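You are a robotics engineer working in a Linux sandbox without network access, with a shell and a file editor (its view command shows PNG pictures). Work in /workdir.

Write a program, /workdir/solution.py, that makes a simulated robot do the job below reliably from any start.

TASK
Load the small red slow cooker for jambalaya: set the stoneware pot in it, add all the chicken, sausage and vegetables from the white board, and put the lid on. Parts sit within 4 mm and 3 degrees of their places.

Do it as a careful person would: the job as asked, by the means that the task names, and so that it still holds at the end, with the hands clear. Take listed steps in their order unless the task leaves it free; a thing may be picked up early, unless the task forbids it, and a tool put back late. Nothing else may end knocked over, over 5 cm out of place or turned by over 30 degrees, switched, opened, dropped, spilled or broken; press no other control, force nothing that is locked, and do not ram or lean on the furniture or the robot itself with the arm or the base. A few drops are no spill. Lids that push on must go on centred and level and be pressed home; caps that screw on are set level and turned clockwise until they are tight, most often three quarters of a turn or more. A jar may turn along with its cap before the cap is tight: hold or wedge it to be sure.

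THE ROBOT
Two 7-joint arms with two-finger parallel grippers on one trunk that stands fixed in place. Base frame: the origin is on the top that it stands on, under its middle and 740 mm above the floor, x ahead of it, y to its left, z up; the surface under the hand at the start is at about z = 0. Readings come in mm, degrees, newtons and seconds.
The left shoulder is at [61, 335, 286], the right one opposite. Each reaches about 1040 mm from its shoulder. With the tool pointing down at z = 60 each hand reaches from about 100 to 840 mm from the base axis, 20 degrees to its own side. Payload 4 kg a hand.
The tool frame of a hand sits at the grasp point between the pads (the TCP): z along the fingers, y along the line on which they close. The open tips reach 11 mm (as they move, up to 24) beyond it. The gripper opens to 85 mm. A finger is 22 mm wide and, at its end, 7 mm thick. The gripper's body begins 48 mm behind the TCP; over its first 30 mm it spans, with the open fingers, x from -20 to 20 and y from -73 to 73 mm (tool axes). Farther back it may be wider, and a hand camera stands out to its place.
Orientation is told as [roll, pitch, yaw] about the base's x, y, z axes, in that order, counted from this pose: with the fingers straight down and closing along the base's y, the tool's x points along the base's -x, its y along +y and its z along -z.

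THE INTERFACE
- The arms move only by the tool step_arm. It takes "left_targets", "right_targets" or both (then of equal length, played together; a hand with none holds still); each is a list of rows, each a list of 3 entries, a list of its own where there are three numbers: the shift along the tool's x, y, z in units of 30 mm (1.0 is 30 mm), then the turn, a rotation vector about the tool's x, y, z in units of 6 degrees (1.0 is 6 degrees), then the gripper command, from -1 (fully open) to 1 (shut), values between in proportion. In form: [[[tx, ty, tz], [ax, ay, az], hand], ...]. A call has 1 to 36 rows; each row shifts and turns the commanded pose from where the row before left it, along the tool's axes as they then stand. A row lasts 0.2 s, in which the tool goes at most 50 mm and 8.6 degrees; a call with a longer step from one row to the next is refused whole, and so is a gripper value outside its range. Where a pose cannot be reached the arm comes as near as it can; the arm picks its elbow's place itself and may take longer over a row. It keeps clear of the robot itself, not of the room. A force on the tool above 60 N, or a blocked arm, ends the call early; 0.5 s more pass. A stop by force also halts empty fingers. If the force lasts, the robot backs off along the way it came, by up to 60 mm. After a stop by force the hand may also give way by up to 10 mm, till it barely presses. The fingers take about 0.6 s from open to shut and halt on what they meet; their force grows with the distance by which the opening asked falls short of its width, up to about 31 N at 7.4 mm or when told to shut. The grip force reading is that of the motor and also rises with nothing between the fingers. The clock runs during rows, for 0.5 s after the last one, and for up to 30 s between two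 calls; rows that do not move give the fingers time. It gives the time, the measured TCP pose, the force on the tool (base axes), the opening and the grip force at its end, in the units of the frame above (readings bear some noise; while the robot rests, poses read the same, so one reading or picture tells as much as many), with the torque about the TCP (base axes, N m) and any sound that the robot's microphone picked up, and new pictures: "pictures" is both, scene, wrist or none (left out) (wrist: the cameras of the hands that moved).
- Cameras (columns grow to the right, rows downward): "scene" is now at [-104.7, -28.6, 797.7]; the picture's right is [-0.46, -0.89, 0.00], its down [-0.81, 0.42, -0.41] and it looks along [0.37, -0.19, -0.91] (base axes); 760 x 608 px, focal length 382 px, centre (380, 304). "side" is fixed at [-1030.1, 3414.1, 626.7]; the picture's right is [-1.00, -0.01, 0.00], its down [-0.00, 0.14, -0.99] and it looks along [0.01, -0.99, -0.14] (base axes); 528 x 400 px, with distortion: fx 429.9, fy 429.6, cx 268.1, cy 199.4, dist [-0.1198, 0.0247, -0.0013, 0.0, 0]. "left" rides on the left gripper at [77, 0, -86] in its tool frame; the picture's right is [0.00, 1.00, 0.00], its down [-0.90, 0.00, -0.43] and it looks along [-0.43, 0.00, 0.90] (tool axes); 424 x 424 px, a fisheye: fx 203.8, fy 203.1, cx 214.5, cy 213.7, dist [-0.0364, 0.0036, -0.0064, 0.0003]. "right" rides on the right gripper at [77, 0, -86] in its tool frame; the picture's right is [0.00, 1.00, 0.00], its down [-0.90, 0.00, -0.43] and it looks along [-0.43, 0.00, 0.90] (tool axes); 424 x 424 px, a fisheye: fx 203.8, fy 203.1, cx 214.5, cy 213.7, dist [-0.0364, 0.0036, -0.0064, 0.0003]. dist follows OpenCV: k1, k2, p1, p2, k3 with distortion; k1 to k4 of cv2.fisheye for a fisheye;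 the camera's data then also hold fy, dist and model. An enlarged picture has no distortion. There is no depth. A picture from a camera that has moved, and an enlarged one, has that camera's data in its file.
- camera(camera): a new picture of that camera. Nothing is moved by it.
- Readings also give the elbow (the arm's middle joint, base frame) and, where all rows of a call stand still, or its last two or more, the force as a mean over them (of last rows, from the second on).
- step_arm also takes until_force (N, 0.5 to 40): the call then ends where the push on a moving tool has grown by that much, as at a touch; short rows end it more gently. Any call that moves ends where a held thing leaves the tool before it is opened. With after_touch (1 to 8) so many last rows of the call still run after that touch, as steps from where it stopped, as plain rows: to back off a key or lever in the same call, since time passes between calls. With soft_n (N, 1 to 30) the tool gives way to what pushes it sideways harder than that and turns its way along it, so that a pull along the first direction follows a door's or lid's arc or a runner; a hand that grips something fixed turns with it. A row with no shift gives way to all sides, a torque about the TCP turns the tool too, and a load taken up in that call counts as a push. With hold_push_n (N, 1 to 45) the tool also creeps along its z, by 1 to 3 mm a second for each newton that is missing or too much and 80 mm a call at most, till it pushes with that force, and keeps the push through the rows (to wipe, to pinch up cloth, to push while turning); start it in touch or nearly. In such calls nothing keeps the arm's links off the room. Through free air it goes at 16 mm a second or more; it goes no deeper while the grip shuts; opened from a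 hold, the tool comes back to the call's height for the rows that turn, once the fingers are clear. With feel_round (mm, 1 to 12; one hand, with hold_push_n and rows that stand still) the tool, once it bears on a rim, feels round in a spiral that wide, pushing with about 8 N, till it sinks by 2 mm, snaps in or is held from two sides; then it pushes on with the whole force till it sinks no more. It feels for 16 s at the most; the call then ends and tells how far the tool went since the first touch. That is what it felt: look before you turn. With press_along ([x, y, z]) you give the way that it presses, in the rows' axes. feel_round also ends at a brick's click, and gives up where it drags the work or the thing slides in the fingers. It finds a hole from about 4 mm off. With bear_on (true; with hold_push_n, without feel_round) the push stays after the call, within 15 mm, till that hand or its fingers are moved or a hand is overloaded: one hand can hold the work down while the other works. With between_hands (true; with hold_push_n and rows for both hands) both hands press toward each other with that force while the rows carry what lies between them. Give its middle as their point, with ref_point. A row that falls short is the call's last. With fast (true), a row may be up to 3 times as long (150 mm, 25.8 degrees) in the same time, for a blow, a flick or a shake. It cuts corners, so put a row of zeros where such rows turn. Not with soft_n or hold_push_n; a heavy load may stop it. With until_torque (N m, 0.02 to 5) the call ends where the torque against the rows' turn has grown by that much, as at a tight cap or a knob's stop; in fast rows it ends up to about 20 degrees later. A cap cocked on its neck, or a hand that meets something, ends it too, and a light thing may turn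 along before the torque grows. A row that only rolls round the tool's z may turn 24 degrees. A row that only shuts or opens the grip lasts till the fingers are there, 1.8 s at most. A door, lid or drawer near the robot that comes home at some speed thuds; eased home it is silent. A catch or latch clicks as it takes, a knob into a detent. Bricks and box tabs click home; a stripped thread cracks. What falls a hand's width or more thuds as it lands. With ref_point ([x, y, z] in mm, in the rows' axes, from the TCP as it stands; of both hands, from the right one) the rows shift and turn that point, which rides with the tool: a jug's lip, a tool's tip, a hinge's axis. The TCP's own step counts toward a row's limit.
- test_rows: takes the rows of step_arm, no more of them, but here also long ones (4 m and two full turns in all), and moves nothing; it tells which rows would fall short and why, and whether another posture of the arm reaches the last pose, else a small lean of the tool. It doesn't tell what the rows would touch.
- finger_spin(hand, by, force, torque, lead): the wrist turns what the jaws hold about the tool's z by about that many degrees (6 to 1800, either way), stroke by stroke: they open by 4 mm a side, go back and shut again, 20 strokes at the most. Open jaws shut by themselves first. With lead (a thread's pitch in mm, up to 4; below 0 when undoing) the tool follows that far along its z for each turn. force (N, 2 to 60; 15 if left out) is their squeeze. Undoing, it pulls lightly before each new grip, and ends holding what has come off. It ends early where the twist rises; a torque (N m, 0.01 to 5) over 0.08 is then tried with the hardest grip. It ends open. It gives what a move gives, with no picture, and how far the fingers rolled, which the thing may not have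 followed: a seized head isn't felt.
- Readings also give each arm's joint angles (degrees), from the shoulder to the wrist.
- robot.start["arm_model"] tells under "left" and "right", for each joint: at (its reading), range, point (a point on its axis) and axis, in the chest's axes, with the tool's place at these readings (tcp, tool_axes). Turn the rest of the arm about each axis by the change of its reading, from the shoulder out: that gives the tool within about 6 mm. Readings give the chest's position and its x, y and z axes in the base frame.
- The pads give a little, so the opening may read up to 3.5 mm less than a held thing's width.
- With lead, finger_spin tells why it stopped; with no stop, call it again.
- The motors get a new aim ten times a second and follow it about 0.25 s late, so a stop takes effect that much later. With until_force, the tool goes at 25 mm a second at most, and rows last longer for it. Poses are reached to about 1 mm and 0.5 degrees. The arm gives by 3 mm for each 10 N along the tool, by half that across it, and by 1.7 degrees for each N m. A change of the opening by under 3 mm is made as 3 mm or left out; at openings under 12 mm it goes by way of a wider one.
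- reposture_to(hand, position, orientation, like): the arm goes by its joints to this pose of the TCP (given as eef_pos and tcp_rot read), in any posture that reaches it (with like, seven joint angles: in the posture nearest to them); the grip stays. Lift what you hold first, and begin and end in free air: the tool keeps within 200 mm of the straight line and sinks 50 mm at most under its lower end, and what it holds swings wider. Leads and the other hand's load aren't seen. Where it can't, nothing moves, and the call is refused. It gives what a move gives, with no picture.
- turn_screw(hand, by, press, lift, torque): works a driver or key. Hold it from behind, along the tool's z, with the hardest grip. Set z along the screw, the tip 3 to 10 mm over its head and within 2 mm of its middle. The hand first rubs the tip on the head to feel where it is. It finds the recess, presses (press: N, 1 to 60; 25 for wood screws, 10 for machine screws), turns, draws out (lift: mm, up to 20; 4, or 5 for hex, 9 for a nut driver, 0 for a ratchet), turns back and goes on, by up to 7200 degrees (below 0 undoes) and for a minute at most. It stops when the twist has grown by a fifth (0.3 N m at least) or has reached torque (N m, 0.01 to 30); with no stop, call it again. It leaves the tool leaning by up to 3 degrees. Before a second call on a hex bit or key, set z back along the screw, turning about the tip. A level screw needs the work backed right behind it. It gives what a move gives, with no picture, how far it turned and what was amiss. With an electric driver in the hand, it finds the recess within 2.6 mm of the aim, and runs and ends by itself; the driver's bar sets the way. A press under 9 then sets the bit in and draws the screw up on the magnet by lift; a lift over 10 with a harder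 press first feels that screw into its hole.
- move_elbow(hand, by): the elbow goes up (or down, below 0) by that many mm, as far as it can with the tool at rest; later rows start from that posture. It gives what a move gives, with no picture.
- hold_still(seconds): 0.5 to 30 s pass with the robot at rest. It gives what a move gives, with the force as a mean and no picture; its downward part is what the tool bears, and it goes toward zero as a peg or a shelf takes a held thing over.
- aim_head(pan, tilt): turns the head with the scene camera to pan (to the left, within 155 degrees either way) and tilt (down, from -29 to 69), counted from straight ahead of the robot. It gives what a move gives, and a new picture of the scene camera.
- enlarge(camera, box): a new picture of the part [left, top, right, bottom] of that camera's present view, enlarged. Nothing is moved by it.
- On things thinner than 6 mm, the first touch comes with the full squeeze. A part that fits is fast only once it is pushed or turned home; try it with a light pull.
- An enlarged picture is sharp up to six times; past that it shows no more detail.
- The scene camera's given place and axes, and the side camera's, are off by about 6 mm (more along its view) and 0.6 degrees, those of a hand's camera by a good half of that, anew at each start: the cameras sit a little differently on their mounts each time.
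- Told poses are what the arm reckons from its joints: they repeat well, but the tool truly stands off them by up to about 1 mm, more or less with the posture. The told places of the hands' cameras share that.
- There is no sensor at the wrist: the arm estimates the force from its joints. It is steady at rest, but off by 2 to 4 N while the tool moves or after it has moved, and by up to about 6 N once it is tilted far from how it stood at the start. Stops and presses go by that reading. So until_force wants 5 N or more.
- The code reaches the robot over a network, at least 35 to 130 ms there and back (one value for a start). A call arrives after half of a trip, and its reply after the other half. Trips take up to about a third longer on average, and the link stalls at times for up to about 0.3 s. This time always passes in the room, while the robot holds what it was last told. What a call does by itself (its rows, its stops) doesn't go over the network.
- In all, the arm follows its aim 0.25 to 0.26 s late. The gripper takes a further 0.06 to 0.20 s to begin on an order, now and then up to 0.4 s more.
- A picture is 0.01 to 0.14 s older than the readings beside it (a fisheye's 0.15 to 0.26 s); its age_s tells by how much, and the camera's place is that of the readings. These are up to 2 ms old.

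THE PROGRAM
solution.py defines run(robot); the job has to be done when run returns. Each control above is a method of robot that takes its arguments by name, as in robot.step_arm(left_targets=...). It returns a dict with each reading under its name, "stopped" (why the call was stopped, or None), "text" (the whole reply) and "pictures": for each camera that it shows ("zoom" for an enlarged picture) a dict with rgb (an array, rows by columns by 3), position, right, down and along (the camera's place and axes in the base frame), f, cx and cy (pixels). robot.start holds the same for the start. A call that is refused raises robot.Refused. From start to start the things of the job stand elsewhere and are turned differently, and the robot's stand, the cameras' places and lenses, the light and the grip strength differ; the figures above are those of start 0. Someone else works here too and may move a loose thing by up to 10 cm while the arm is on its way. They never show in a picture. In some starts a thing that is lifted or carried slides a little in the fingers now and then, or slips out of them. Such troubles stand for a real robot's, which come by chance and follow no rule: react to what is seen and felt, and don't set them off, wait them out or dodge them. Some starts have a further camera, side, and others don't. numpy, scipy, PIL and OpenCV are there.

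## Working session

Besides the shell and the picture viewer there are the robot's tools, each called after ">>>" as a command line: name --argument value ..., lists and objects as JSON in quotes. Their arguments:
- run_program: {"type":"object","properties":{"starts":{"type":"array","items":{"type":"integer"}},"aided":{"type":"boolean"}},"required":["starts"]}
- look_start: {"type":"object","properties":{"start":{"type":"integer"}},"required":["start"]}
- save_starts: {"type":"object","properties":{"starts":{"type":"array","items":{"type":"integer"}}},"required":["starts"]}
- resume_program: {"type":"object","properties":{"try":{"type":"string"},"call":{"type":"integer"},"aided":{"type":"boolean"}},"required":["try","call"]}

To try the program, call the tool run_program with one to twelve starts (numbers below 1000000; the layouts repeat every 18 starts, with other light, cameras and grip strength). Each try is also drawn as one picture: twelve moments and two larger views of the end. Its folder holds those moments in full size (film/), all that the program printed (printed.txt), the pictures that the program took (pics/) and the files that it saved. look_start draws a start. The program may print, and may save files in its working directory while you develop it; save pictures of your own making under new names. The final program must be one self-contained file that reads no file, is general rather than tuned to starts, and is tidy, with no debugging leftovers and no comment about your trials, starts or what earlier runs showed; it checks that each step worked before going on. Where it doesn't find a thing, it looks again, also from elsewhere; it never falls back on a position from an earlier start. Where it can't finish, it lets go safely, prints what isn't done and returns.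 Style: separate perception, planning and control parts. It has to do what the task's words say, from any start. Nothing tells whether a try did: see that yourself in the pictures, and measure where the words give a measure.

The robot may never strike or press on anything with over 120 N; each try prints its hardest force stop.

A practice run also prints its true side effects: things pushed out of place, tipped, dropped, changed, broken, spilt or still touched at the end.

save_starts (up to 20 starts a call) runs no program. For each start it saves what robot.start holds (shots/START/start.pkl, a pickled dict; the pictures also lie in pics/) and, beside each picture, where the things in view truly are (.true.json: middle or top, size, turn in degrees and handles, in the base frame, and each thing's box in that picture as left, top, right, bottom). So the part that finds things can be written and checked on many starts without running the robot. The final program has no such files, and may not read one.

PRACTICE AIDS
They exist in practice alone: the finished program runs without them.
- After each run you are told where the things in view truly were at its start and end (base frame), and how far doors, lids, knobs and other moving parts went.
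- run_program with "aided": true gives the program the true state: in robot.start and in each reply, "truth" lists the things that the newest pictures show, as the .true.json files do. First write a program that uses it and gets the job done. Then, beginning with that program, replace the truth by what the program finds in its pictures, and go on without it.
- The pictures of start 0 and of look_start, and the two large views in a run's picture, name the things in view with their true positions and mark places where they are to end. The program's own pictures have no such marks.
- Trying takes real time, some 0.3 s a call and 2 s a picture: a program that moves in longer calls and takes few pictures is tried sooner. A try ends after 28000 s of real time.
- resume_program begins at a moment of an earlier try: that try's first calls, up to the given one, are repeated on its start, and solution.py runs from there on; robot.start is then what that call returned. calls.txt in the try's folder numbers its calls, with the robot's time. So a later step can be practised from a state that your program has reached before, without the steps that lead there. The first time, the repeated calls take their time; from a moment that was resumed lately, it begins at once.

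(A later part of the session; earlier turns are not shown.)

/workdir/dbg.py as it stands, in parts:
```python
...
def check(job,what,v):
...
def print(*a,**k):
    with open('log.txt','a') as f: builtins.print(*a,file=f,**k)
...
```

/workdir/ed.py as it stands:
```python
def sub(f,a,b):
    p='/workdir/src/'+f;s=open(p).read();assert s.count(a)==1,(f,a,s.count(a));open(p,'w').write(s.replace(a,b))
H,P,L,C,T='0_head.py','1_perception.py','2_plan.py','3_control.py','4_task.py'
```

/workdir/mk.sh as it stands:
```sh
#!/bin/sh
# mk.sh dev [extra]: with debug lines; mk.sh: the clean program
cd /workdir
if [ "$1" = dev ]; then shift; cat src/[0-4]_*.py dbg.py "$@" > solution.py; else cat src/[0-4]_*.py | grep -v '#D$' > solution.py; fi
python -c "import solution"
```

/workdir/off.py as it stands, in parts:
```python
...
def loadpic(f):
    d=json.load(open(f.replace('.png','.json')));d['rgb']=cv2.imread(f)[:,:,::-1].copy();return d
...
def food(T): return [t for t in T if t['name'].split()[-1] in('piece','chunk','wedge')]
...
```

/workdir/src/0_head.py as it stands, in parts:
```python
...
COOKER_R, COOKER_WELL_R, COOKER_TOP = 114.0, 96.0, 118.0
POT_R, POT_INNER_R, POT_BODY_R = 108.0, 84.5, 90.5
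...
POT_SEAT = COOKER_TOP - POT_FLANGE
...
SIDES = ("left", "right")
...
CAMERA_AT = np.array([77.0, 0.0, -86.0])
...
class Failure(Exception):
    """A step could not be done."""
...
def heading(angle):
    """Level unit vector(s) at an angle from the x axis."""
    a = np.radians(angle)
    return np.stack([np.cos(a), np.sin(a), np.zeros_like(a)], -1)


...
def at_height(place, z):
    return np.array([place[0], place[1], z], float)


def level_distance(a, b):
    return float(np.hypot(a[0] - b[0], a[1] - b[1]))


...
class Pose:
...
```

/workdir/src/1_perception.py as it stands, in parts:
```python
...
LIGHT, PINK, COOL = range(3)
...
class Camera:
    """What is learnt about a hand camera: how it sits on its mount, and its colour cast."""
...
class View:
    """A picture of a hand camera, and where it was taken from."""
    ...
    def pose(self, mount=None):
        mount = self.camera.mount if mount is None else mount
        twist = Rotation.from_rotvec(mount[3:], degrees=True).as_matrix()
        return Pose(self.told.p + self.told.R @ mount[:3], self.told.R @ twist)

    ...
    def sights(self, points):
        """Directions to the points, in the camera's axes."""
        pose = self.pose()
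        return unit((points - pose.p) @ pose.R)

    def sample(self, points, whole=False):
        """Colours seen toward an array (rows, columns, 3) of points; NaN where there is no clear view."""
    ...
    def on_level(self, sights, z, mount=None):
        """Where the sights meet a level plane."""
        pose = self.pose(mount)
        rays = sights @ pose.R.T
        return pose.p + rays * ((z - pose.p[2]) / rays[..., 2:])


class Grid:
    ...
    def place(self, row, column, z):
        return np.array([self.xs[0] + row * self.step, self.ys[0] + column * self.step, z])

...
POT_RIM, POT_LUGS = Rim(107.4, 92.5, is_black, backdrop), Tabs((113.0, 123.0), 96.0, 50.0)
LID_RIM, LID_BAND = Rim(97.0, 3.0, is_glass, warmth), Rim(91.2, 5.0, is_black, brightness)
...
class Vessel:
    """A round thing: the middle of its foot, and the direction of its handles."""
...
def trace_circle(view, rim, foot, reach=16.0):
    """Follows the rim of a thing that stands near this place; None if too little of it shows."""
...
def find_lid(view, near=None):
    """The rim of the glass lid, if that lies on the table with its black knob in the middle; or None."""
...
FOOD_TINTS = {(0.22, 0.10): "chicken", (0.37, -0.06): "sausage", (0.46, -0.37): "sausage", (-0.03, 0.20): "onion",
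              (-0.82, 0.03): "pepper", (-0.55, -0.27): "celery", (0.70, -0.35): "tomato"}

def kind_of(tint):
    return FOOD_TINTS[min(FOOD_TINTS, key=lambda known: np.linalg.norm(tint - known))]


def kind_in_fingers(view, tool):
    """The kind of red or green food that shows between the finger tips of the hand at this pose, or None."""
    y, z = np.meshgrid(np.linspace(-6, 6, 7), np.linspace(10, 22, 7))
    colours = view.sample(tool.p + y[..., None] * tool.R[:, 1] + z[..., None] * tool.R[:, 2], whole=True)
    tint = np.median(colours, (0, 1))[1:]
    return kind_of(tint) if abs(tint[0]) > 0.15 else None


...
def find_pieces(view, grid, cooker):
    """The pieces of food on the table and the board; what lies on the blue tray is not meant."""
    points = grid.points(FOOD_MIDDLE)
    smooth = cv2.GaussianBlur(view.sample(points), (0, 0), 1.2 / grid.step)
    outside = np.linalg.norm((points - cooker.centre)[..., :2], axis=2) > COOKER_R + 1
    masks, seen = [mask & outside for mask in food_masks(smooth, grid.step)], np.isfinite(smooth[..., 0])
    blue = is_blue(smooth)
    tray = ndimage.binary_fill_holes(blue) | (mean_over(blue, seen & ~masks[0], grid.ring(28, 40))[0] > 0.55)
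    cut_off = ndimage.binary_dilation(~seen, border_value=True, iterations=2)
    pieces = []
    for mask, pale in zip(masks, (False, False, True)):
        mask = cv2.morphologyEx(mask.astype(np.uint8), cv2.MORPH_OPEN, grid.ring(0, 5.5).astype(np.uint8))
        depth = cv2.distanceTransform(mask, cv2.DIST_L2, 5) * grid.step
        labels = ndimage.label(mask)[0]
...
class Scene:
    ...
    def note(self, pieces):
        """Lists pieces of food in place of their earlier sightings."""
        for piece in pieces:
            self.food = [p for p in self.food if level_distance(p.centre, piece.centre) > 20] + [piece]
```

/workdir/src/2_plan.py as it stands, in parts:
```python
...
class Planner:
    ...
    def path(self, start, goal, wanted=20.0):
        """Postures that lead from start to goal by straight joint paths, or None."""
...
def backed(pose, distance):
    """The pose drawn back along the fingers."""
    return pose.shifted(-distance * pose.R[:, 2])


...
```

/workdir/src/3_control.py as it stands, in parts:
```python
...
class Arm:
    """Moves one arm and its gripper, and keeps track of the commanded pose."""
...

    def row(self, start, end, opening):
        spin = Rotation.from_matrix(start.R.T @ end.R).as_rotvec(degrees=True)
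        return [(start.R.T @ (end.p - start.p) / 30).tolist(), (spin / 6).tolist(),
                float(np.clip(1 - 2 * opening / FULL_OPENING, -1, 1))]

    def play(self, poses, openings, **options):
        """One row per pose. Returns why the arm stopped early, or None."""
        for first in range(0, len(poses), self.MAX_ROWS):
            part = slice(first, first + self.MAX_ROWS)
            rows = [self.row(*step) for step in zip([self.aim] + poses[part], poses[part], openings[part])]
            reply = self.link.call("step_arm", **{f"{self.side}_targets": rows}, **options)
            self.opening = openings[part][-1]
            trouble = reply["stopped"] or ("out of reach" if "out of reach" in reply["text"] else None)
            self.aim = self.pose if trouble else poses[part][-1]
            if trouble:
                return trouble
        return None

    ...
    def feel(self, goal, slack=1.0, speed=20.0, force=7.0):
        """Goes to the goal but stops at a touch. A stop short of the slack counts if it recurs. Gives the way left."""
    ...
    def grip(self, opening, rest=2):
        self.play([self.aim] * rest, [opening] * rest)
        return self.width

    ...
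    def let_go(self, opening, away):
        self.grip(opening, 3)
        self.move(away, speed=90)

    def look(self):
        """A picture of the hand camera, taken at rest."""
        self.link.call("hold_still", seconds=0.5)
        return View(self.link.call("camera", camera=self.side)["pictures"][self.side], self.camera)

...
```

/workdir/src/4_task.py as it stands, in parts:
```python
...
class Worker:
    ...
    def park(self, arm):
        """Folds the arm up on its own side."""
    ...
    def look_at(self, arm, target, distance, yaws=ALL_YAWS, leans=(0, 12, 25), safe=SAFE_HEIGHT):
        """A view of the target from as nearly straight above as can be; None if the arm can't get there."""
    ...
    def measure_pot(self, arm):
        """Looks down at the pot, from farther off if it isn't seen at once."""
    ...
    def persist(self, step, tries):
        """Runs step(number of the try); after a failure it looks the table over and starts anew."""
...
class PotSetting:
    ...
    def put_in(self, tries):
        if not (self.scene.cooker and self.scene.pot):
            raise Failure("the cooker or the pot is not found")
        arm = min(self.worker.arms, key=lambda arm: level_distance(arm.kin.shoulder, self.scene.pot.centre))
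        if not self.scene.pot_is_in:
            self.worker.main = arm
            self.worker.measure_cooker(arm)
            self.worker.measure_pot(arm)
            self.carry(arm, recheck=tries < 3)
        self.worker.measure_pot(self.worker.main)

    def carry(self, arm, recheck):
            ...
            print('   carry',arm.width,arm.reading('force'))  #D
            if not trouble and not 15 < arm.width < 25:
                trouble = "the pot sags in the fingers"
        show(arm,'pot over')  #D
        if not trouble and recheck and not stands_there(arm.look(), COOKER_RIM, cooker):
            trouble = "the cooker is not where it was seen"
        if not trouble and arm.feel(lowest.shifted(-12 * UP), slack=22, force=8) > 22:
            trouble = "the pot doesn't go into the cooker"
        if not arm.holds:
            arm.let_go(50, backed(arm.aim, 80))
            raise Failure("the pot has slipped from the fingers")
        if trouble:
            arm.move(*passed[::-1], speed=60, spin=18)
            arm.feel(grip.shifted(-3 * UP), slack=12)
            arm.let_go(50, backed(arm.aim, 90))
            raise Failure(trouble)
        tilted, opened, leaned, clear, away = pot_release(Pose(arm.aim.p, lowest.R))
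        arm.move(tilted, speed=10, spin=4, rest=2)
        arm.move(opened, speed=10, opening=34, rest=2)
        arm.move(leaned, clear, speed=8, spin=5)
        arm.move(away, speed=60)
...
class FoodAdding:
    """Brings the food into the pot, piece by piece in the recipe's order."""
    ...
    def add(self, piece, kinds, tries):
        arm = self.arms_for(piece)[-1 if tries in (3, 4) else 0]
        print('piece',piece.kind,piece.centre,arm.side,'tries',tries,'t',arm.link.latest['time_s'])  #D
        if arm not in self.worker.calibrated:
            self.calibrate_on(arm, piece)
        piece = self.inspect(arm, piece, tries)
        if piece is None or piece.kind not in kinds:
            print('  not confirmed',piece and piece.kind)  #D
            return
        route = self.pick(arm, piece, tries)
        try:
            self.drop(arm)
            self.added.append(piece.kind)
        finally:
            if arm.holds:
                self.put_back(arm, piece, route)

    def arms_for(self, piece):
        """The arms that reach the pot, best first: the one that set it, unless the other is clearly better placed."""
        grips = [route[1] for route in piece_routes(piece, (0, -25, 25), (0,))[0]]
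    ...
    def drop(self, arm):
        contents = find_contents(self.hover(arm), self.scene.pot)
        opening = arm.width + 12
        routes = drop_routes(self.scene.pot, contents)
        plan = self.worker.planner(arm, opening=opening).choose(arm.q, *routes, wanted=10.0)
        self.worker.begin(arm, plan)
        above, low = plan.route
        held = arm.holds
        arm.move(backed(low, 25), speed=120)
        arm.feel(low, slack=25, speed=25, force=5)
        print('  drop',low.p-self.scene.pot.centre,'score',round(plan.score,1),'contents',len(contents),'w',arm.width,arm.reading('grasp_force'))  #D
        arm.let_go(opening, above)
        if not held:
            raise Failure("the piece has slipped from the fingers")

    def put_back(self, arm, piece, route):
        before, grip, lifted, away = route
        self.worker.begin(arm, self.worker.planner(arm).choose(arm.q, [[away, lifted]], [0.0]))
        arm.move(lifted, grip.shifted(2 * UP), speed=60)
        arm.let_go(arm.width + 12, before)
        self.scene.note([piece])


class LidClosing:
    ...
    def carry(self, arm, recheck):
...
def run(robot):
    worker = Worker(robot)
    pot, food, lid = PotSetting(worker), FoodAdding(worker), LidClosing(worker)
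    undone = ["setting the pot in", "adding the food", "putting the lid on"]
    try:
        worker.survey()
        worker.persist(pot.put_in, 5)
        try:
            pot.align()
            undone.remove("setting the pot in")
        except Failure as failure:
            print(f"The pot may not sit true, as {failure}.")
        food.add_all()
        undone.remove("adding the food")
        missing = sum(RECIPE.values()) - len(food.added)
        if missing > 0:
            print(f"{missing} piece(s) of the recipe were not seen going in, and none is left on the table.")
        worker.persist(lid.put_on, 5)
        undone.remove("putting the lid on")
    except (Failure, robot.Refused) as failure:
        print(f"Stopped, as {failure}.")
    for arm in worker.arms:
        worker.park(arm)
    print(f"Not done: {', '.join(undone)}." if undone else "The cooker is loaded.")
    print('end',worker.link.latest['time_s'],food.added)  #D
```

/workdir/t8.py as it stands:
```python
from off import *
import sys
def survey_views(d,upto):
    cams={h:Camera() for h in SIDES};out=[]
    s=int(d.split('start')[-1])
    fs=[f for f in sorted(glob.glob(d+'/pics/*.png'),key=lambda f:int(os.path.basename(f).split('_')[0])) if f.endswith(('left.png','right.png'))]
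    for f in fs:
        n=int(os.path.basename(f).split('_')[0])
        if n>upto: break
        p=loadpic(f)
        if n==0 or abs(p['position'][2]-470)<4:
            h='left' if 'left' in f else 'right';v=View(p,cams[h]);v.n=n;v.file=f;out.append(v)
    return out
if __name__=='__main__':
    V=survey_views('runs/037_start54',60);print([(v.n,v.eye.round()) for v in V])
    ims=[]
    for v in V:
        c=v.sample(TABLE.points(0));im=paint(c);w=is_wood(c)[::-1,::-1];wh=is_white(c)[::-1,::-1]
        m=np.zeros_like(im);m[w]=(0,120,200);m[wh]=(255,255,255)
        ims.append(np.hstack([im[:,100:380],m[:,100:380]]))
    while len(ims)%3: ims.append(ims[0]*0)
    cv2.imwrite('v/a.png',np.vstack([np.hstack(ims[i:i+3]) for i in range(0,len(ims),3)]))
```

View /workdir/v/a.png

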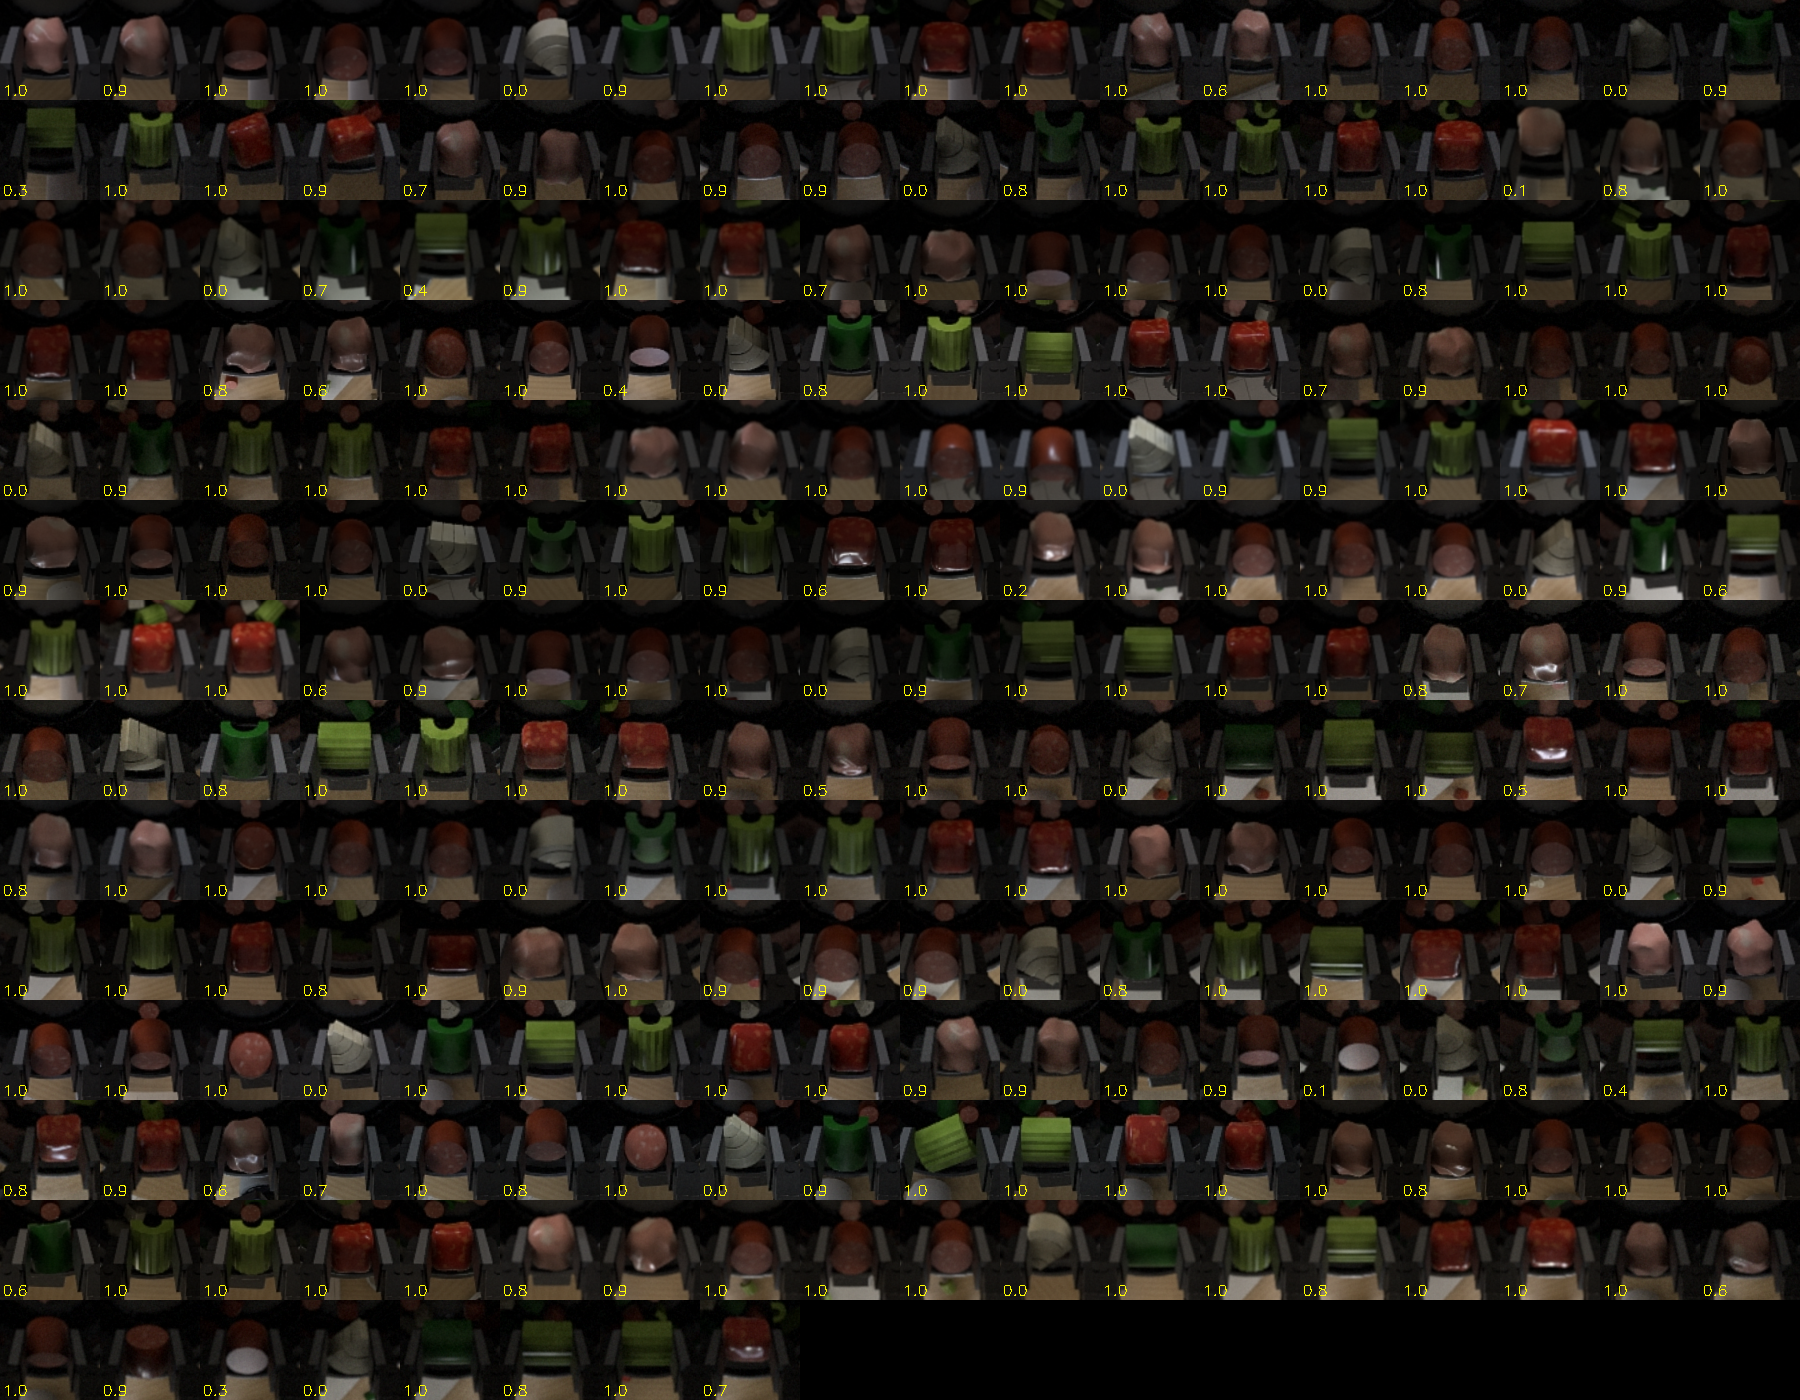

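```bash
cd /workdir && python - <<'E'
from ed import *
sub(P,'''def kind_of(tint):
    return FOOD_TINTS[min(FOOD_TINTS, key=lambda known: np.linalg.norm(tint - known))]


def kind_in_fingers(view, tool):
    """The kind of red or green food that shows between the finger tips of the hand at this pose, or None."""
    y, z = np.meshgrid(np.linspace(-6, 6, 7), np.linspace(10, 22, 7))
    colours = view.sample(tool.p + y[..., None] * tool.R[:, 1] + z[..., None] * tool.R[:, 2], whole=True)
    tint = np.median(colours, (0, 1))[1:]
    return kind_of(tint) if abs(tint[0]) > 0.15 else None
''','''def kind_of(tint):
    return FOOD_TINTS[min(FOOD_TINTS, key=lambda known: np.linalg.norm(tint - known))]


def red_in_fingers(view, tool):
    """Whether something red shows between the finger tips of the hand at this pose."""
    y, z = np.meshgrid(np.linspace(-7, 7, 8), np.linspace(12, 28, 9))
    colours = view.sample(tool.p + y[..., None] * tool.R[:, 1] + z[..., None] * tool.R[:, 2], whole=True)
    print('   red',np.mean(colours[..., PINK] > 0.35))  #D
    return np.mean(colours[..., PINK] > 0.35) > 0.3
''')
sub(P,'''    outside = np.linalg.norm((points - cooker.centre)[..., :2], axis=2) > COOKER_R + 1
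''','''    beyond = view.on_level(view.sights(points), 0)
    outside = np.linalg.norm((np.array([points, beyond]) - cooker.centre)[..., :2], axis=3).min(0) > COOKER_R + 1
''')
sub(C,'''    def row(self, start, end, opening):''','''    def carries_food(self):
        """Whether a piece is in the fingers. A tomato may be held too lightly to be felt, but it can be seen."""
        return self.holds or red_in_fingers(self.look(), self.pose)

    def row(self, start, end, opening):''')
sub(T,'''            self.drop(arm)
            self.added.append(piece.kind)
        finally:
            if arm.holds:
                self.put_back(arm, piece, route)
''','''            self.drop(arm)
        except Failure:
            if arm.carries_food():
                self.put_back(arm, route)
            raise
        self.scene.food.remove(piece)
        self.added.append(piece.kind)
''')
sub(T,'''        if not arm.holds:
            raise Failure("the piece has slipped from the fingers")
        self.scene.food.remove(piece)
        return plan.route
''','''        if not arm.carries_food():
            raise Failure("the piece has slipped from the fingers")
        return plan.route
''')
sub(T,"held = arm.holds\n","held = arm.carries_food()\n")
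sub(T,"def put_back(self, arm, piece, route):","def put_back(self, arm, route):")
sub(T,'''        arm.let_go(arm.width + 12, before)
        self.scene.note([piece])
''','''        arm.let_go(arm.width + 12, before)
''')
sub(T,'''            self.worker.measure_pot(arm)
            self.carry(arm, recheck=tries < 3)''','''            self.worker.measure_pot(arm)
            self.carry(arm, recheck=tries < 2)''')
sub(T,"worker.persist(pot.put_in, 5)","worker.persist(pot.put_in, 6)")
E
cat > t14.py <<'E'
from t8 import *
CR=np.array([[0,1,0],[-.903,0,-.43],[-.43,0,.903]]).T
for d in sorted(glob.glob('runs/03[6-9]_*')):
    cams={h:Camera() for h in SIDES};out=[];oth=[]
    fs=[f for f in sorted(glob.glob(d+'/pics/*.png'),key=lambda f:int(os.path.basename(f).split('_')[0])) if f.endswith(('left.png','right.png'))]
    for f in fs:
        p=loadpic(f);v=View(p,cams['left' if 'left' in f else 'right']);R=v.told.R@CR.T;tool=Pose(v.told.p-R@CAMERA_AT,R)
        if abs(tool.p[2]-225)<2.5 and R[2,2]<-.99: out.append(int(red_in_fingers(v,tool)))
        elif tool.p[2]<125: oth.append(red_in_fingers(v,tool))
    print(d[5:],np.array(out),sum(oth),len(oth),flush=True)
E
python t14.py; grep -h "^piece tomato\|FAILED piece\|^  drop\|^piece\|  !" runs/03[6-9]*/log.txt | awk '/^piece/{k=$2; n[k]++; d=0} /drop/{d=1} /FAILED piece/{f[k" "d" "$5" "$6" "$7]++} END{for(i in n)print i,n[i]; for(i in f)print i,f[i]}' | sort
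```

```text
036_start11 [0 0 1 1 1 0 0 0 0 1 1] 0 12
036_start13 [0 0 1 1 0 0 0 0 0 1 1] 0 12
036_start14 [0 0 1 1 1 0 0 0 0 1 1] 0 12
036_start56 [0 0 1 1 1 0 0 0 0 1 1] 0 12
037_start54 [0 0 1 1 1 0 0 0 0 1 1 1] 0 14
037_start55 [0 0 1 1 1 0 0 0 0 1 1] 0 11
037_start57 [0 0 1 1 1 0 0 0 0 1 1] 1 11
037_start58 [0 0 1 1 1 0 0 0 0 1 1] 0 12
037_start59 [0 0 1 1 0 0 0 0 0 1 1] 0 12
037_start74 [0 0 1 1 1 0 0 0 0 1 1] 0 13
038_start54 [0 0 1 1 1 0 0 0 0 1 1] 0 12
038_start60 [0 0 1 1 1 0 0 0 0 1 1] 1 11
038_start61 [0 0 1 1 0 0 0 0 1 1 1] 0 11
038_start62 [0 0 1 1 1 0 0 0 0 1 1] 0 12
038_start63 [0 0 1 1 1 0 0 0 0 1 0 1] 0 13
038_start64 [0 0 1 1 1 0 0 0 0 1 1] 0 12
039_start106 [0 0 1 1 1 0 0 0 0 1 1] 1 12
039_start107 [0 0 1 1 0 0 0 0 0 1 1] 0 11
039_start124 [0 0 1 0 1 0 0 0 0 1 1] 0 12
039_start66 [0 0 1 1 1 0 0 0 1 1] 0 12
039_start69 [0 0 1 1 0 0 0 0 0 1 1] 1 12
039_start79 [0 0 1 1 1 0 0 0 0 1] 0 11
celery 0 arm was stopped 2
celery 0 is not gripped 3
celery 51
chicken 0 arm was stopped 1
chicken 0 has slipped from 1
chicken 0 is not gripped 1
chicken 0 is not where 1
chicken 0 no free way 4
chicken 70
onion 22
pepper 0 is not gripped 1
pepper 24
sausage 0 arm was stopped 3
sausage 0 can't be looked 11
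sausage 0 is not gripped 2
sausage 108
tomato 0 has slipped from 6
tomato 1 has slipped from 2
tomato 54
```

```bash
cd /workdir && grep -B1 -A1 "  ! .*held thing left" runs/02[0-9]*/log.txt runs/03*/log.txt | grep -v "^--" | sed 's/runs\///; s/\/log.txt//; s/; the commanded pose.*//; s/step_arm//; s/(right hand): the held thing left the tool//' | grep -A1 "  ! " | grep -v "^--" | cut -c1-150 | grep -v "deep\|pinch" | tail -70; python -c "import pyflakes" ; python -c "import pycodestyle"
```

```text
025_start14:    ! 315  stopped in row 2 
025_start14:    ! 344  stopped in row 2 
025_start14:    ! 372  stopped in row 3 
025_start14:    ! 373  stopped in row 3 
025_start14:    ! 402  stopped in row 3 
025_start15:    ! 288  heard: thud | stopped in row 7 
025_start15-  begin path 0 score 28.7 stopped in row 7 
025_start15:    ! 336  stopped in row 2 
025_start15:    ! 419  stopped in row 3 
025_start15:    ! 448  stopped in row 2 
029_start32:    ! 52  stopped in row 3 
029_start32-celery -76 28.0/30.1/3.8 26.5/29.2/8.9 25.0/28.8/13.3
029_start50:    ! 36  stopped in row 3 
029_start50-celery 88 27.3/28.4/3.5 25.8/28.1/8.9
030_start14:    ! 12  stopped in row 3 
030_start14:    ! 33  stopped in row 3 
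030_start14:    ! 85  stopped in row 2 
030_start14:    ! 295  stopped in row 2 
030_start14:    ! 460  stopped in row 3 
030_start14:    ! 556  stopped in row 3 
030_start50:    ! 70  stopped in row 2 
030_start50:    ! 123  stopped in row 3 
030_start50:    ! 224  stopped in row 3 
030_start50:    ! 246  stopped in row 2 
030_start50:    ! 272  stopped in row 3 
030_start50:    ! 310  stopped in row 2 
030_start50:    ! 358  stopped in row 2 
030_start50:    ! 454  stopped in row 2 
030_start50:    ! 486  stopped in row 2 
031_start14:    ! 46  stopped in row 2 
031_start14:    ! 73  stopped in row 1 
031_start14:    ! 118  stopped in row 3 
031_start14:    ! 226  stopped in row 3 
031_start14:    ! 329  stopped in row 1 
031_start14:    ! 352  stopped in row 3 
031_start14:    ! 437  stopped in row 1 
031_start14:    ! 514  stopped in row 3 
032_start14:    ! 32  stopped in row 2 
032_start14:    ! 161  stopped in row 2 
032_start14:    ! 353  stopped in row 2 
032_start14:    ! 371  stopped in row 2 
033_start32:    ! 71  stopped in row 2 
033_start32-celery 33.0/33.1/1.0 30.0/30.4/0.5 29.5/29.2/0.5 28.5/28.8/0.6 28.0/27.5/0.7 27.5/28.1/0.9 27.0/27.2/0.6 26.5/26.8/0.8 26.0/26.8/0.9 25.5/
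034_start1:    ! 65  stopped in row 2 
034_start1:    ! 120  stopped in row 2 
034_start1:    ! 225  stopped in row 2 
034_start1:    ! 306  stopped in row 7 
034_start1-FAILED the piece has slipped from the fingers
034_start10:    ! 67  stopped in row 2 
034_start14:    ! 70  stopped in row 7 
034_start14-FAILED the piece has slipped from the fingers
035_start14:    ! 357  stopped in row 2 
036_start11:    ! 548  stopped in row 1 
036_start11-FAILED piece the piece has slipped from the fingers
037_start54:    ! 301  hardest press of base, trunk or arm so far: 63 N | stopped in row 3 
037_start54-  begin path 0 score 28.9 stopped in row 3 
037_start74:    ! 507  heard: thud | stopped in row 8 
037_start74-  begin path 0 score 28.2 stopped in row 8 
038_start63:    ! 119  heard: thud | stopped in row 10 
038_start63-  begin path 0 score 28.9 stopped in row 10 
038_start63:    ! 476  stopped in row 13 
038_start63-  begin path 0 score 17.7 stopped in row 13 
038_start63:    ! 695  stopped in row 1 
038_start63-  stands (0.46, array([ 3.6, -2.6, 92.5]), 108.6)
039_start107:    ! 96  stopped in row 2 
039_start124:    ! 279  stopped in row 2 
039_start124:    ! 285  stopped in row 7 
039_start124-FAILED piece the piece has slipped from the fingers
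039_start124:    ! 741  stopped in row 5 
039_start124-FAILED put_on the lid has slipped from the fingersTraceback (most recent call last):
  File "<string>", line 1, in <module>
    import pyflakes
ModuleNotFoundError: No module named 'pyflakes'
Traceback (most recent call last):
  File "<string>", line 1, in <module>
    import pycodestyle
ModuleNotFoundError: No module named 'pycodestyle'
```

```bash
cd /workdir && grep -h -B3 -A4 "lid has slipped\|pot has slipped\|pot sags" runs/0[23]*/log.txt | cut -c1-170 | head -80; echo; sed -n '/! 695/,$p' runs/038_start63/log.txt | cut -c1-170 | head -12; grep -B8 "! 695" runs/038_start63/log.txt | cut -c1-170
```

```text
  stands (0.71, array([-0.9,  0.5,  3. ]), 97.2)
  feel 0.0 None [-1.9 -0.1  0.9]
    ! 496 step_arm stopped in row 5 (right hand): the held thing left the tool; the commanded pose is now the measured one
FAILED put_on the lid has slipped from the fingers
SURVEY t 879.6 (705.0, -700.0) leaf [array([500.,  25., 500., 445.]), array([ 480., -659.,  510., -241.])] ('cooker', array([ 298.4, -240.4,   -0. ])) ('pot', array([ 298
    0
  pot circle (0.85, array([ 298.4, -241.1,  128.5]), 108.3)
  yaw 90.0 [0.2 0.4]
--
  stands (0.71, array([-1.1, -0.1,  3. ]), 97.2)
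  feel 0.0 None [ 1.5 -2.   2.5]
    ! 741 step_arm stopped in row 5 (right hand): the held thing left the tool; the commanded pose is now the measured one
FAILED put_on the lid has slipped from the fingers
SURVEY t 1236.0 (745.0, -545.0) leaf [array([545., 180., 545., 600.]), array([ 550., -490.,  550.,  -70.])] ('cooker', array([ 235.7, -101.1,    0. ])) ('pot', array([ 23
    0
  pot circle (0.85, array([ 236.2, -100.6,  128.5]), 108.5)
  yaw 98.0 [-1.4 -1.2]

    ! 695 step_arm stopped in row 1 (right hand): the held thing left the tool; the commanded pose is now the measured one
  stands (0.46, array([ 3.6, -2.6, 92.5]), 108.6)
  feel 0.0 None [-0.8  0.7  0. ]
  drop [-22.  -38.1  71.3] score 17.5 contents 387 w 29.1 1.2
SURVEY t 1153.2 (740.0, -645.0) leaf [array([545.,  80., 545., 500.]), array([ 540., -620.,  540., -200.])] ('cooker', array([ 347. , -189.7,    0. ])) ('pot', array([ 34
    0
1 piece(s) of the recipe were not seen going in, and none is left on the table.
  pot circle (0.85, array([ 346.5, -190.4,  128.5]), 108.4)
  yaw 90.0 [-0.3 -0.6]
  pot [ 346.5 -190.4   36. ] 89.5 TRUE black stoneware pot err [-0.5 -0.4] z [36.0, 132.0] yaw -90.0 tilt 0 yawerr -0.5
  lid [586.4 -60.8   0. ] None TRUE small glass lid err [-0.6 -0.8] z [0.0, 51.0] yaw -88.0 tilt 0
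  stands (0.71, array([-0.7,  0.8,  3. ]), 97.2)
piece tomato [495.1 100.5  15. ] right tries 1 t 1034.0
  grasp [495.6  98.5  15. ] slant 1 score 10.2 width 34 tcp [495.6  98.6  26.4] lean 0
  piece [495.6  98.5  15. ] None TRUE tomato chunk err [ 0.6 -0.5] z [-2.0, 32.0] yaw -92.0 tilt 58
  feel 0.0 None [0.3 0.6 0.2]
   pinch 29.6 30.0 0.9
   pinch 29.2 30.0 0.5
   pinch 28.8 29.1 5.5
   deep 28.8 29.1 1.2
    ! 695 step_arm stopped in row 1 (right hand): the held thing left the tool; the commanded pose is now the measured one
```

```bash
cd /workdir && python - <<'E'
from ed import *
sub(T,'''        self.worker.measure_pot(arm)
        self.measure(arm)
        self.carry(arm, recheck=tries < 3)
        view = self.measure(arm)
        pot = trace_circle(view, POT_RIM, self.scene.pot.centre)
        print('lid on',pot and self.scene.lid.centre-pot.centre)  #D
        if not pot or level_distance(pot.centre, self.scene.lid.centre) > 3.8:
            raise Failure("the lid is not in the middle of the pot")

    def measure(self, arm):
        """Looks down at the lid, on the table or on the pot. Returns the view."""
        known = self.scene.lid.centre
        view = self.worker.look_at(arm, known, 240)
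        circle = view and (trace_circle(view, LID_BAND, known) if known[2] > POT_SEAT else find_lid(view, known))
        if not circle or circle.share < 0.3:
            raise Failure("the lid is not seen")
        self.scene.lid = Vessel(at_height(circle.centre, known[2]))
        check(self.worker,'lid',self.scene.lid)  #D
        return view
''','''        self.worker.measure_pot(arm)
        if not self.is_on(arm):
            self.carry(arm, recheck=tries < 3)
            if not self.is_on(arm):
                raise Failure("the lid is not in the middle of the pot")

    def is_on(self, arm):
        """Looks down at the lid to renew its place. Tells whether it lies in the middle of the pot."""
        known = self.scene.lid.centre
        view = self.worker.look_at(arm, known, 240)
        circle = view and (trace_circle(view, LID_BAND, known) if known[2] > POT_SEAT else find_lid(view, known))
        if not circle or circle.share < 0.3:
            raise Failure("the lid is not seen")
        self.scene.lid = Vessel(at_height(circle.centre, known[2]))
        check(self.worker,'lid',self.scene.lid)  #D
        pot = known[2] > POT_SEAT and trace_circle(view, POT_RIM, self.scene.pot.centre)
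        if pot: print('lid on',circle.centre-pot.centre,round(circle.share,2),round(circle.radius,1))  #D
        return bool(pot) and level_distance(pot.centre, circle.centre) < 3.8
''')
sub(T,'''        if not arm.holds:
            arm.let_go(55, backed(arm.aim, 40))
''','''        if not arm.holds:
            if level_distance(arm.aim.p, place) < POT_INNER_R / 2:
                self.scene.lid = Vessel(at_height(arm.aim.p, place[2]))
            arm.let_go(55, backed(arm.aim, 40))
''')
sub(C,'''    def look(self):''','''    def set_down(self):
        """Lowers what the hand holds, if anything, till it rests, and lets it go."""
        if self.holds:
            self.feel(Pose(at_height(self.aim.p, 28), self.aim.R), speed=25)
            self.let_go(self.width + 15, backed(self.aim, 60))

    def look(self):''')
sub(T,'''    for arm in worker.arms:
        worker.park(arm)
''','''    for arm in worker.arms:
        arm.set_down()
        worker.park(arm)
''')
E
cat exp0.py | head -40; grep -n "hold_still\|camera\|step_arm" runs/039_start66/calls.txt | tail -32 | cut -c1-150; tail -12 runs/039_start66/log.txt | cut -c1-150
```

```text
def potline(link,tag=''):
    r=link.call('camera',camera='right');T=truth(r,'stoneware')
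    if not T: r=link.call('camera',camera='scene');T=truth(r,'stoneware')
    t=T[0] if T else None;C=truth(r,'slow cooker')
    print('      pot',tag,t and (t['centre'],t['yaw'],'tilt',t['tilt'],[h[2] for h in t['handles']]),C and C[0]['centre']);return t
def mk(robot):
    link=Link(robot)
    robot.start.setdefault('chest axes',np.eye(3).tolist())
    return link,Arm(link,'right')
def sh(a,tag=''):
    r=a.link.latest;h=a.side
    print(tag,r['time_s'],r[h+'_eef_pos'],r[h+'_tcp_rot'],'F',r[h+'_force'],'w',r[h+'_gripper_width'],r[h+'_grasp_force'])
608:608 959.4 s hold_still
609:609 959.5 s camera
610:610 961.6 s step_arm
611:611 962.7 s hold_still
612:612 962.8 s camera
613:613 966.9 s step_arm
614:614 968.0 s hold_still
615:615 968.1 s camera
616:616 974.0 s step_arm
617:617 975.0 s hold_still
618:618 975.1 s camera
619:619 978.2 s step_arm
620:620 979.3 s hold_still
621:621 979.4 s camera
622:622 980.9 s step_arm
623:623 984.5 s step_arm
624:624 985.7 s hold_still
625:625 985.8 s camera
626:626 987.2 s step_arm
627:627 989.4 s step_arm
628:628 991.0 s step_arm
629:629 996.6 s step_arm
630:630 997.7 s hold_still
631:631 997.8 s camera
632:632 998.6 s step_arm
633:633 1001.8 s step_arm
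634:634 1003.4 s step_arm
635:635 1005.0 s step_arm
636:636 1006.5 s step_arm
637:637 1007.6 s hold_still
638:638 1007.7 s camera
639:639 1012.1 s step_arm
  pot circle (0.82, array([ 331.4, -135.7,  128.5]), 108.6)
  yaw 88.0 [-0.6 -0.8]
  pot [ 331.4 -135.7   36. ] 87.3 TRUE black stoneware pot err [0.4 0.3] z [36.0, 132.0] yaw -93.0 tilt 0 yawerr 0.3
  lid [536.4  -7.8   0. ] None TRUE small glass lid err [-0.6  0.2] z [0.0, 51.0] yaw -85.0 tilt 0
  stands (0.66, array([-0.4,  0.7,  3. ]), 97.1)
  feel 0.0 None [ 1.2 -0.3 -0.7]
  in hand (array([-0.3, -1.7, 31. ]), 0.5333333333333333, 90.21681964885195)
  feel 7.4 stopped in row 13 (right hand): the force on the tool changed by as mu [ 1.1 -0.9 -3.8]
  lid [ 331.7 -134.8  124. ] None TRUE small glass lid err [-0.3  0.2] z [124.0, 175.0] yaw -87.0 tilt 0
lid on [ 0.3  0.8 -4.5]
The cooker is loaded.
end 1012.1 ['chicken', 'chicken', 'sausage', 'sausage', 'sausage', 'onion', 'pepper', 'celery', 'celery', 'tomato', 'tomato']
```

```bash
cd /workdir && cat > exp.py <<'E'
FoodAdding.add_all=lambda s:None
_lr=lid_routes;ST={'n':0}
def lid_routes(lid,pot):
    ST['n']+=1
    if ST['n']==1:
        k=int(abs(pot.centre[1])//50)%4;off=(7,12,20,30)[k]*heading(40.+100*k);print('OFF',off)
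        pot=Vessel(pot.centre+off)
    return _lr(lid,pot)
_move=Arm.move
def move(s,*r,**k):
    t=_move(s,*r,**k)
    if ST['n']==1 and len(r)==2 and k.get('speed')==90 and s.holds: s.grip(45,3);return 'left'
    return t
Arm.move=move
E
./mk.sh dev exp.py
```

```text
(no output)
```

>>> run_program --starts '[1,7,6,4]' --aided true

```text
start 1: the program ran to its end; ended at 236 s after 142 calls; force stops 0; side effects: none; picture: runs/040_start1/film.png
truly, at the start (base frame, mm): small red slow cooker middle [356.0, -140.0, 59.0], turned -90.0 degrees; black stoneware pot middle [320.0, -481.0, 48.0], turned -138.0 degrees; chicken piece middle [358.0, 97.0, 20.0], turned 115.0 degrees; chicken piece middle [262.0, 32.0, 20.0], turned 78.0 degrees; tomato chunk middle [469.0, 212.0, 10.0], turned -81.0 degrees; tomato chunk middle [372.0, 170.0, 18.0], turned -26.0 degrees; celery piece middle [269.0, 108.0, 17.0], turned 108.0 degrees; celery piece middle [315.0, 300.0, 14.0], turned 143.0 degrees; bell pepper piece middle [144.0, 157.0, 9.0], turned -33.0 degrees; onion wedge middle [138.0, 90.0, 10.0], turned -171.0 degrees; sausage piece middle [159.0, 9.0, 12.0], turned 48.0 degrees; sausage piece middle [177.0, -172.0, 12.0], turned 61.0 degrees; sausage piece middle [102.0, 229.0, 12.0], turned -134.0 degrees; small glass lid middle [567.0, 5.0, 26.0], turned -99.0 degrees; small cooker dial middle [227.0, -140.0, 49.0], turned to 0.0 degrees (shut 0.0, open 180.0); jambalaya leaflet middle [634.0, -331.0, 133.0], turned -90.0 degrees
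truly, at the end (base frame, mm): small red slow cooker middle [356.0, -140.0, 59.0], turned -90.0 degrees; black stoneware pot middle [350.0, -140.0, 84.0], turned -89.0 degrees; chicken piece middle [358.0, 97.0, 20.0], turned 115.0 degrees; chicken piece middle [262.0, 32.0, 20.0], turned 78.0 degrees; tomato chunk middle [469.0, 212.0, 10.0], turned -81.0 degrees; tomato chunk middle [372.0, 170.0, 18.0], turned -26.0 degrees; celery piece middle [269.0, 108.0, 17.0], turned 108.0 degrees; celery piece middle [315.0, 300.0, 14.0], turned 143.0 degrees; bell pepper piece middle [144.0, 157.0, 9.0], turned -33.0 degrees; onion wedge middle [138.0, 90.0, 10.0], turned -171.0 degrees; sausage piece middle [159.0, 9.0, 12.0], turned 48.0 degrees; sausage piece middle [177.0, -172.0, 12.0], turned 61.0 degrees; sausage piece middle [102.0, 229.0, 12.0], turned -134.0 degrees; small glass lid middle [352.0, -138.0, 150.0], turned -99.0 degrees; cooked shrimp middle [269.0, 525.0, 16.0], turned -20.0 degrees; cooked shrimp middle [268.0, 442.0, 16.0], turned 20.0 degrees
truly, parts that move: small cooker dial turns from 0 (shut) to 180 (open) degrees: 0 at the start, 0 to 0 on the way, 0 at the end

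start 7: the program ran to its end; ended at 363 s after 201 calls; force stops 0; side effects: none; picture: runs/040_start7/film.png
truly, at the start (base frame, mm): small red slow cooker middle [356.0, -190.0, 59.0], turned -90.0 degrees; black stoneware pot middle [264.0, -494.0, 48.0], turned 106.0 degrees; chicken piece middle [248.0, 259.0, 17.0], turned -91.0 degrees; chicken piece middle [379.0, 82.0, 20.0], turned 100.0 degrees; tomato chunk middle [504.0, 150.0, 10.0], turned -42.0 degrees; tomato chunk middle [130.0, -141.0, 10.0], turned -179.0 degrees; celery piece middle [387.0, 243.0, 13.0], turned -156.0 degrees; celery piece middle [296.0, 201.0, 17.0], turned -107.0 degrees; bell pepper piece middle [154.0, 35.0, 9.0], turned -114.0 degrees; onion wedge middle [245.0, 130.0, 18.0], turned 126.0 degrees; sausage piece middle [118.0, 207.0, 12.0], turned 13.0 degrees; sausage piece middle [83.0, 28.0, 12.0], turned -48.0 degrees; sausage piece middle [185.0, 36.0, 14.0], turned -93.0 degrees; small glass lid middle [539.0, -57.0, 26.0], turned -92.0 degrees; cooked shrimp middle [436.0, 314.0, 16.0], turned -6.0 degrees; cooked shrimp middle [346.0, 315.0, 16.0], turned -11.0 degrees
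truly, at the end (base frame, mm): small red slow cooker middle [356.0, -190.0, 59.0], turned -90.0 degrees; black stoneware pot middle [348.0, -189.0, 84.0], turned 90.0 degrees; chicken piece middle [248.0, 259.0, 17.0], turned -91.0 degrees; chicken piece middle [379.0, 82.0, 20.0], turned 100.0 degrees; tomato chunk middle [504.0, 150.0, 10.0], turned -42.0 degrees; tomato chunk middle [130.0, -141.0, 10.0], turned -179.0 degrees; celery piece middle [387.0, 243.0, 13.0], turned -156.0 degrees; celery piece middle [296.0, 201.0, 17.0], turned -107.0 degrees; bell pepper piece middle [154.0, 35.0, 9.0], turned -114.0 degrees; onion wedge middle [245.0, 130.0, 18.0], turned 126.0 degrees; sausage piece middle [118.0, 207.0, 12.0], turned 13.0 degrees; sausage piece middle [83.0, 28.0, 12.0], turned -48.0 degrees; sausage piece middle [185.0, 36.0, 14.0], turned -93.0 degrees; small glass lid middle [348.0, -190.0, 150.0], turned -94.0 degrees; cooked shrimp middle [258.0, 481.0, 16.0], turned -21.0 degrees; jambalaya leaflet middle [616.0, -400.0, 133.0], turned -96.0 degrees
truly, parts that move: small cooker dial turns from 0 (shut) to 180 (open) degrees: 0 at the start, 0 to 0 on the way, 0 at the end

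start 6: the program ran to its end; ended at 256 s after 145 calls; force stops 0; side effects: none; picture: runs/040_start6/film.png
truly, at the start (base frame, mm): small red slow cooker middle [306.0, -240.0, 59.0], turned -90.0 degrees; black stoneware pot middle [263.0, -520.0, 48.0], turned 11.0 degrees; chicken piece middle [165.0, 113.0, 20.0], turned -58.0 degrees; chicken piece middle [417.0, 168.0, 12.0], turned 123.0 degrees; tomato chunk middle [300.0, -74.0, 18.0], turned 97.0 degrees; tomato chunk middle [92.0, -33.0, 10.0], turned 65.0 degrees; celery piece middle [232.0, -53.0, 17.0], turned 49.0 degrees; celery piece middle [98.0, 196.0, 9.0], turned 39.0 degrees; bell pepper piece middle [449.0, 106.0, 9.0], turned 134.0 degrees; onion wedge middle [103.0, 25.0, 10.0], turned -88.0 degrees; sausage piece middle [241.0, 6.0, 20.0], turned -115.0 degrees; sausage piece middle [93.0, -147.0, 12.0], turned -33.0 degrees; sausage piece middle [8.0, 120.0, 12.0], turned 89.0 degrees; small glass lid middle [541.0, -111.0, 26.0], turned -87.0 degrees; shrimp platter leaflet middle [592.0, 235.0, 133.0], turned -90.0 degrees; cooked shrimp middle [399.0, 259.0, 16.0], turned -5.0 degrees
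truly, at the end (base frame, mm): small red slow cooker middle [306.0, -240.0, 59.0], turned -90.0 degrees; black stoneware pot middle [299.0, -241.0, 84.0], turned 89.0 degrees; chicken piece middle [165.0, 113.0, 20.0], turned -58.0 degrees; chicken piece middle [417.0, 168.0, 12.0], turned 123.0 degrees; tomato chunk middle [300.0, -74.0, 18.0], turned 97.0 degrees; tomato chunk middle [92.0, -33.0, 10.0], turned 65.0 degrees; celery piece middle [232.0, -53.0, 17.0], turned 49.0 degrees; celery piece middle [98.0, 196.0, 9.0], turned 39.0 degrees; bell pepper piece middle [449.0, 106.0, 9.0], turned 134.0 degrees; onion wedge middle [103.0, 25.0, 10.0], turned -88.0 degrees; sausage piece middle [241.0, 6.0, 20.0], turned -115.0 degrees; sausage piece middle [93.0, -147.0, 12.0], turned -33.0 degrees; sausage piece middle [8.0, 120.0, 12.0], turned 89.0 degrees; small glass lid middle [297.0, -241.0, 150.0], turned -88.0 degrees; cooked shrimp middle [219.0, 425.0, 16.0], turned -20.0 degrees; blue shrimp platter middle [318.0, 630.0, 12.0], turned -90.0 degrees
truly, parts that move: small cooker dial turns from 0 (shut) to 180 (open) degrees: 0 at the start, 0 to 0 on the way, 0 at the end

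start 4: the program ran to its end; ended at 270 s after 158 calls; force stops 0; side effects: none; picture: runs/040_start4/film.png
truly, at the start (base frame, mm): small red slow cooker middle [356.0, -290.0, 59.0], turned -90.0 degrees; black stoneware pot middle [368.0, -611.0, 48.0], turned 26.0 degrees; chicken piece middle [505.0, 79.0, 12.0], turned -125.0 degrees; chicken piece middle [75.0, 91.0, 12.0], turned 89.0 degrees; tomato chunk middle [130.0, 200.0, 10.0], turned 83.0 degrees; tomato chunk middle [105.0, -101.0, 10.0], turned -60.0 degrees; celery piece middle [318.0, 143.0, 9.0], turned 97.0 degrees; celery piece middle [172.0, -258.0, 9.0], turned -1.0 degrees; bell pepper piece middle [178.0, -68.0, 9.0], turned -2.0 degrees; onion wedge middle [372.0, -27.0, 18.0], turned 30.0 degrees; sausage piece middle [294.0, -50.0, 20.0], turned 90.0 degrees; sausage piece middle [412.0, 115.0, 16.0], turned 128.0 degrees; sausage piece middle [294.0, 0.0, 20.0], turned 64.0 degrees; small glass lid middle [548.0, -149.0, 26.0], turned -100.0 degrees; jambalaya leaflet middle [642.0, -490.0, 133.0], turned -90.0 degrees; shrimp platter leaflet middle [642.0, 185.0, 133.0], turned -90.0 degrees
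truly, at the end (base frame, mm): small red slow cooker middle [356.0, -290.0, 59.0], turned -90.0 degrees; black stoneware pot middle [347.0, -289.0, 84.0], turned 90.0 degrees; chicken piece middle [505.0, 79.0, 12.0], turned -125.0 degrees; chicken piece middle [75.0, 91.0, 12.0], turned 89.0 degrees; tomato chunk middle [130.0, 200.0, 10.0], turned 83.0 degrees; tomato chunk middle [105.0, -101.0, 10.0], turned -60.0 degrees; celery piece middle [318.0, 143.0, 9.0], turned 97.0 degrees; celery piece middle [172.0, -258.0, 9.0], turned -1.0 degrees; bell pepper piece middle [178.0, -68.0, 9.0], turned -2.0 degrees; onion wedge middle [372.0, -27.0, 18.0], turned 30.0 degrees; sausage piece middle [294.0, -50.0, 20.0], turned 90.0 degrees; sausage piece middle [412.0, 115.0, 16.0], turned 128.0 degrees; sausage piece middle [294.0, 0.0, 20.0], turned 64.0 degrees; small glass lid middle [349.0, -291.0, 150.0], turned -99.0 degrees; small cooker dial middle [227.0, -290.0, 49.0], turned to 0.0 degrees (shut 0.0, open 180.0); blue shrimp platter middle [368.0, 580.0, 12.0], turned -90.0 degrees
truly, parts that move: small cooker dial turns from 0 (shut) to 180 (open) degrees: 0 at the start, 0 to 0 on the way, 0 at the end
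```

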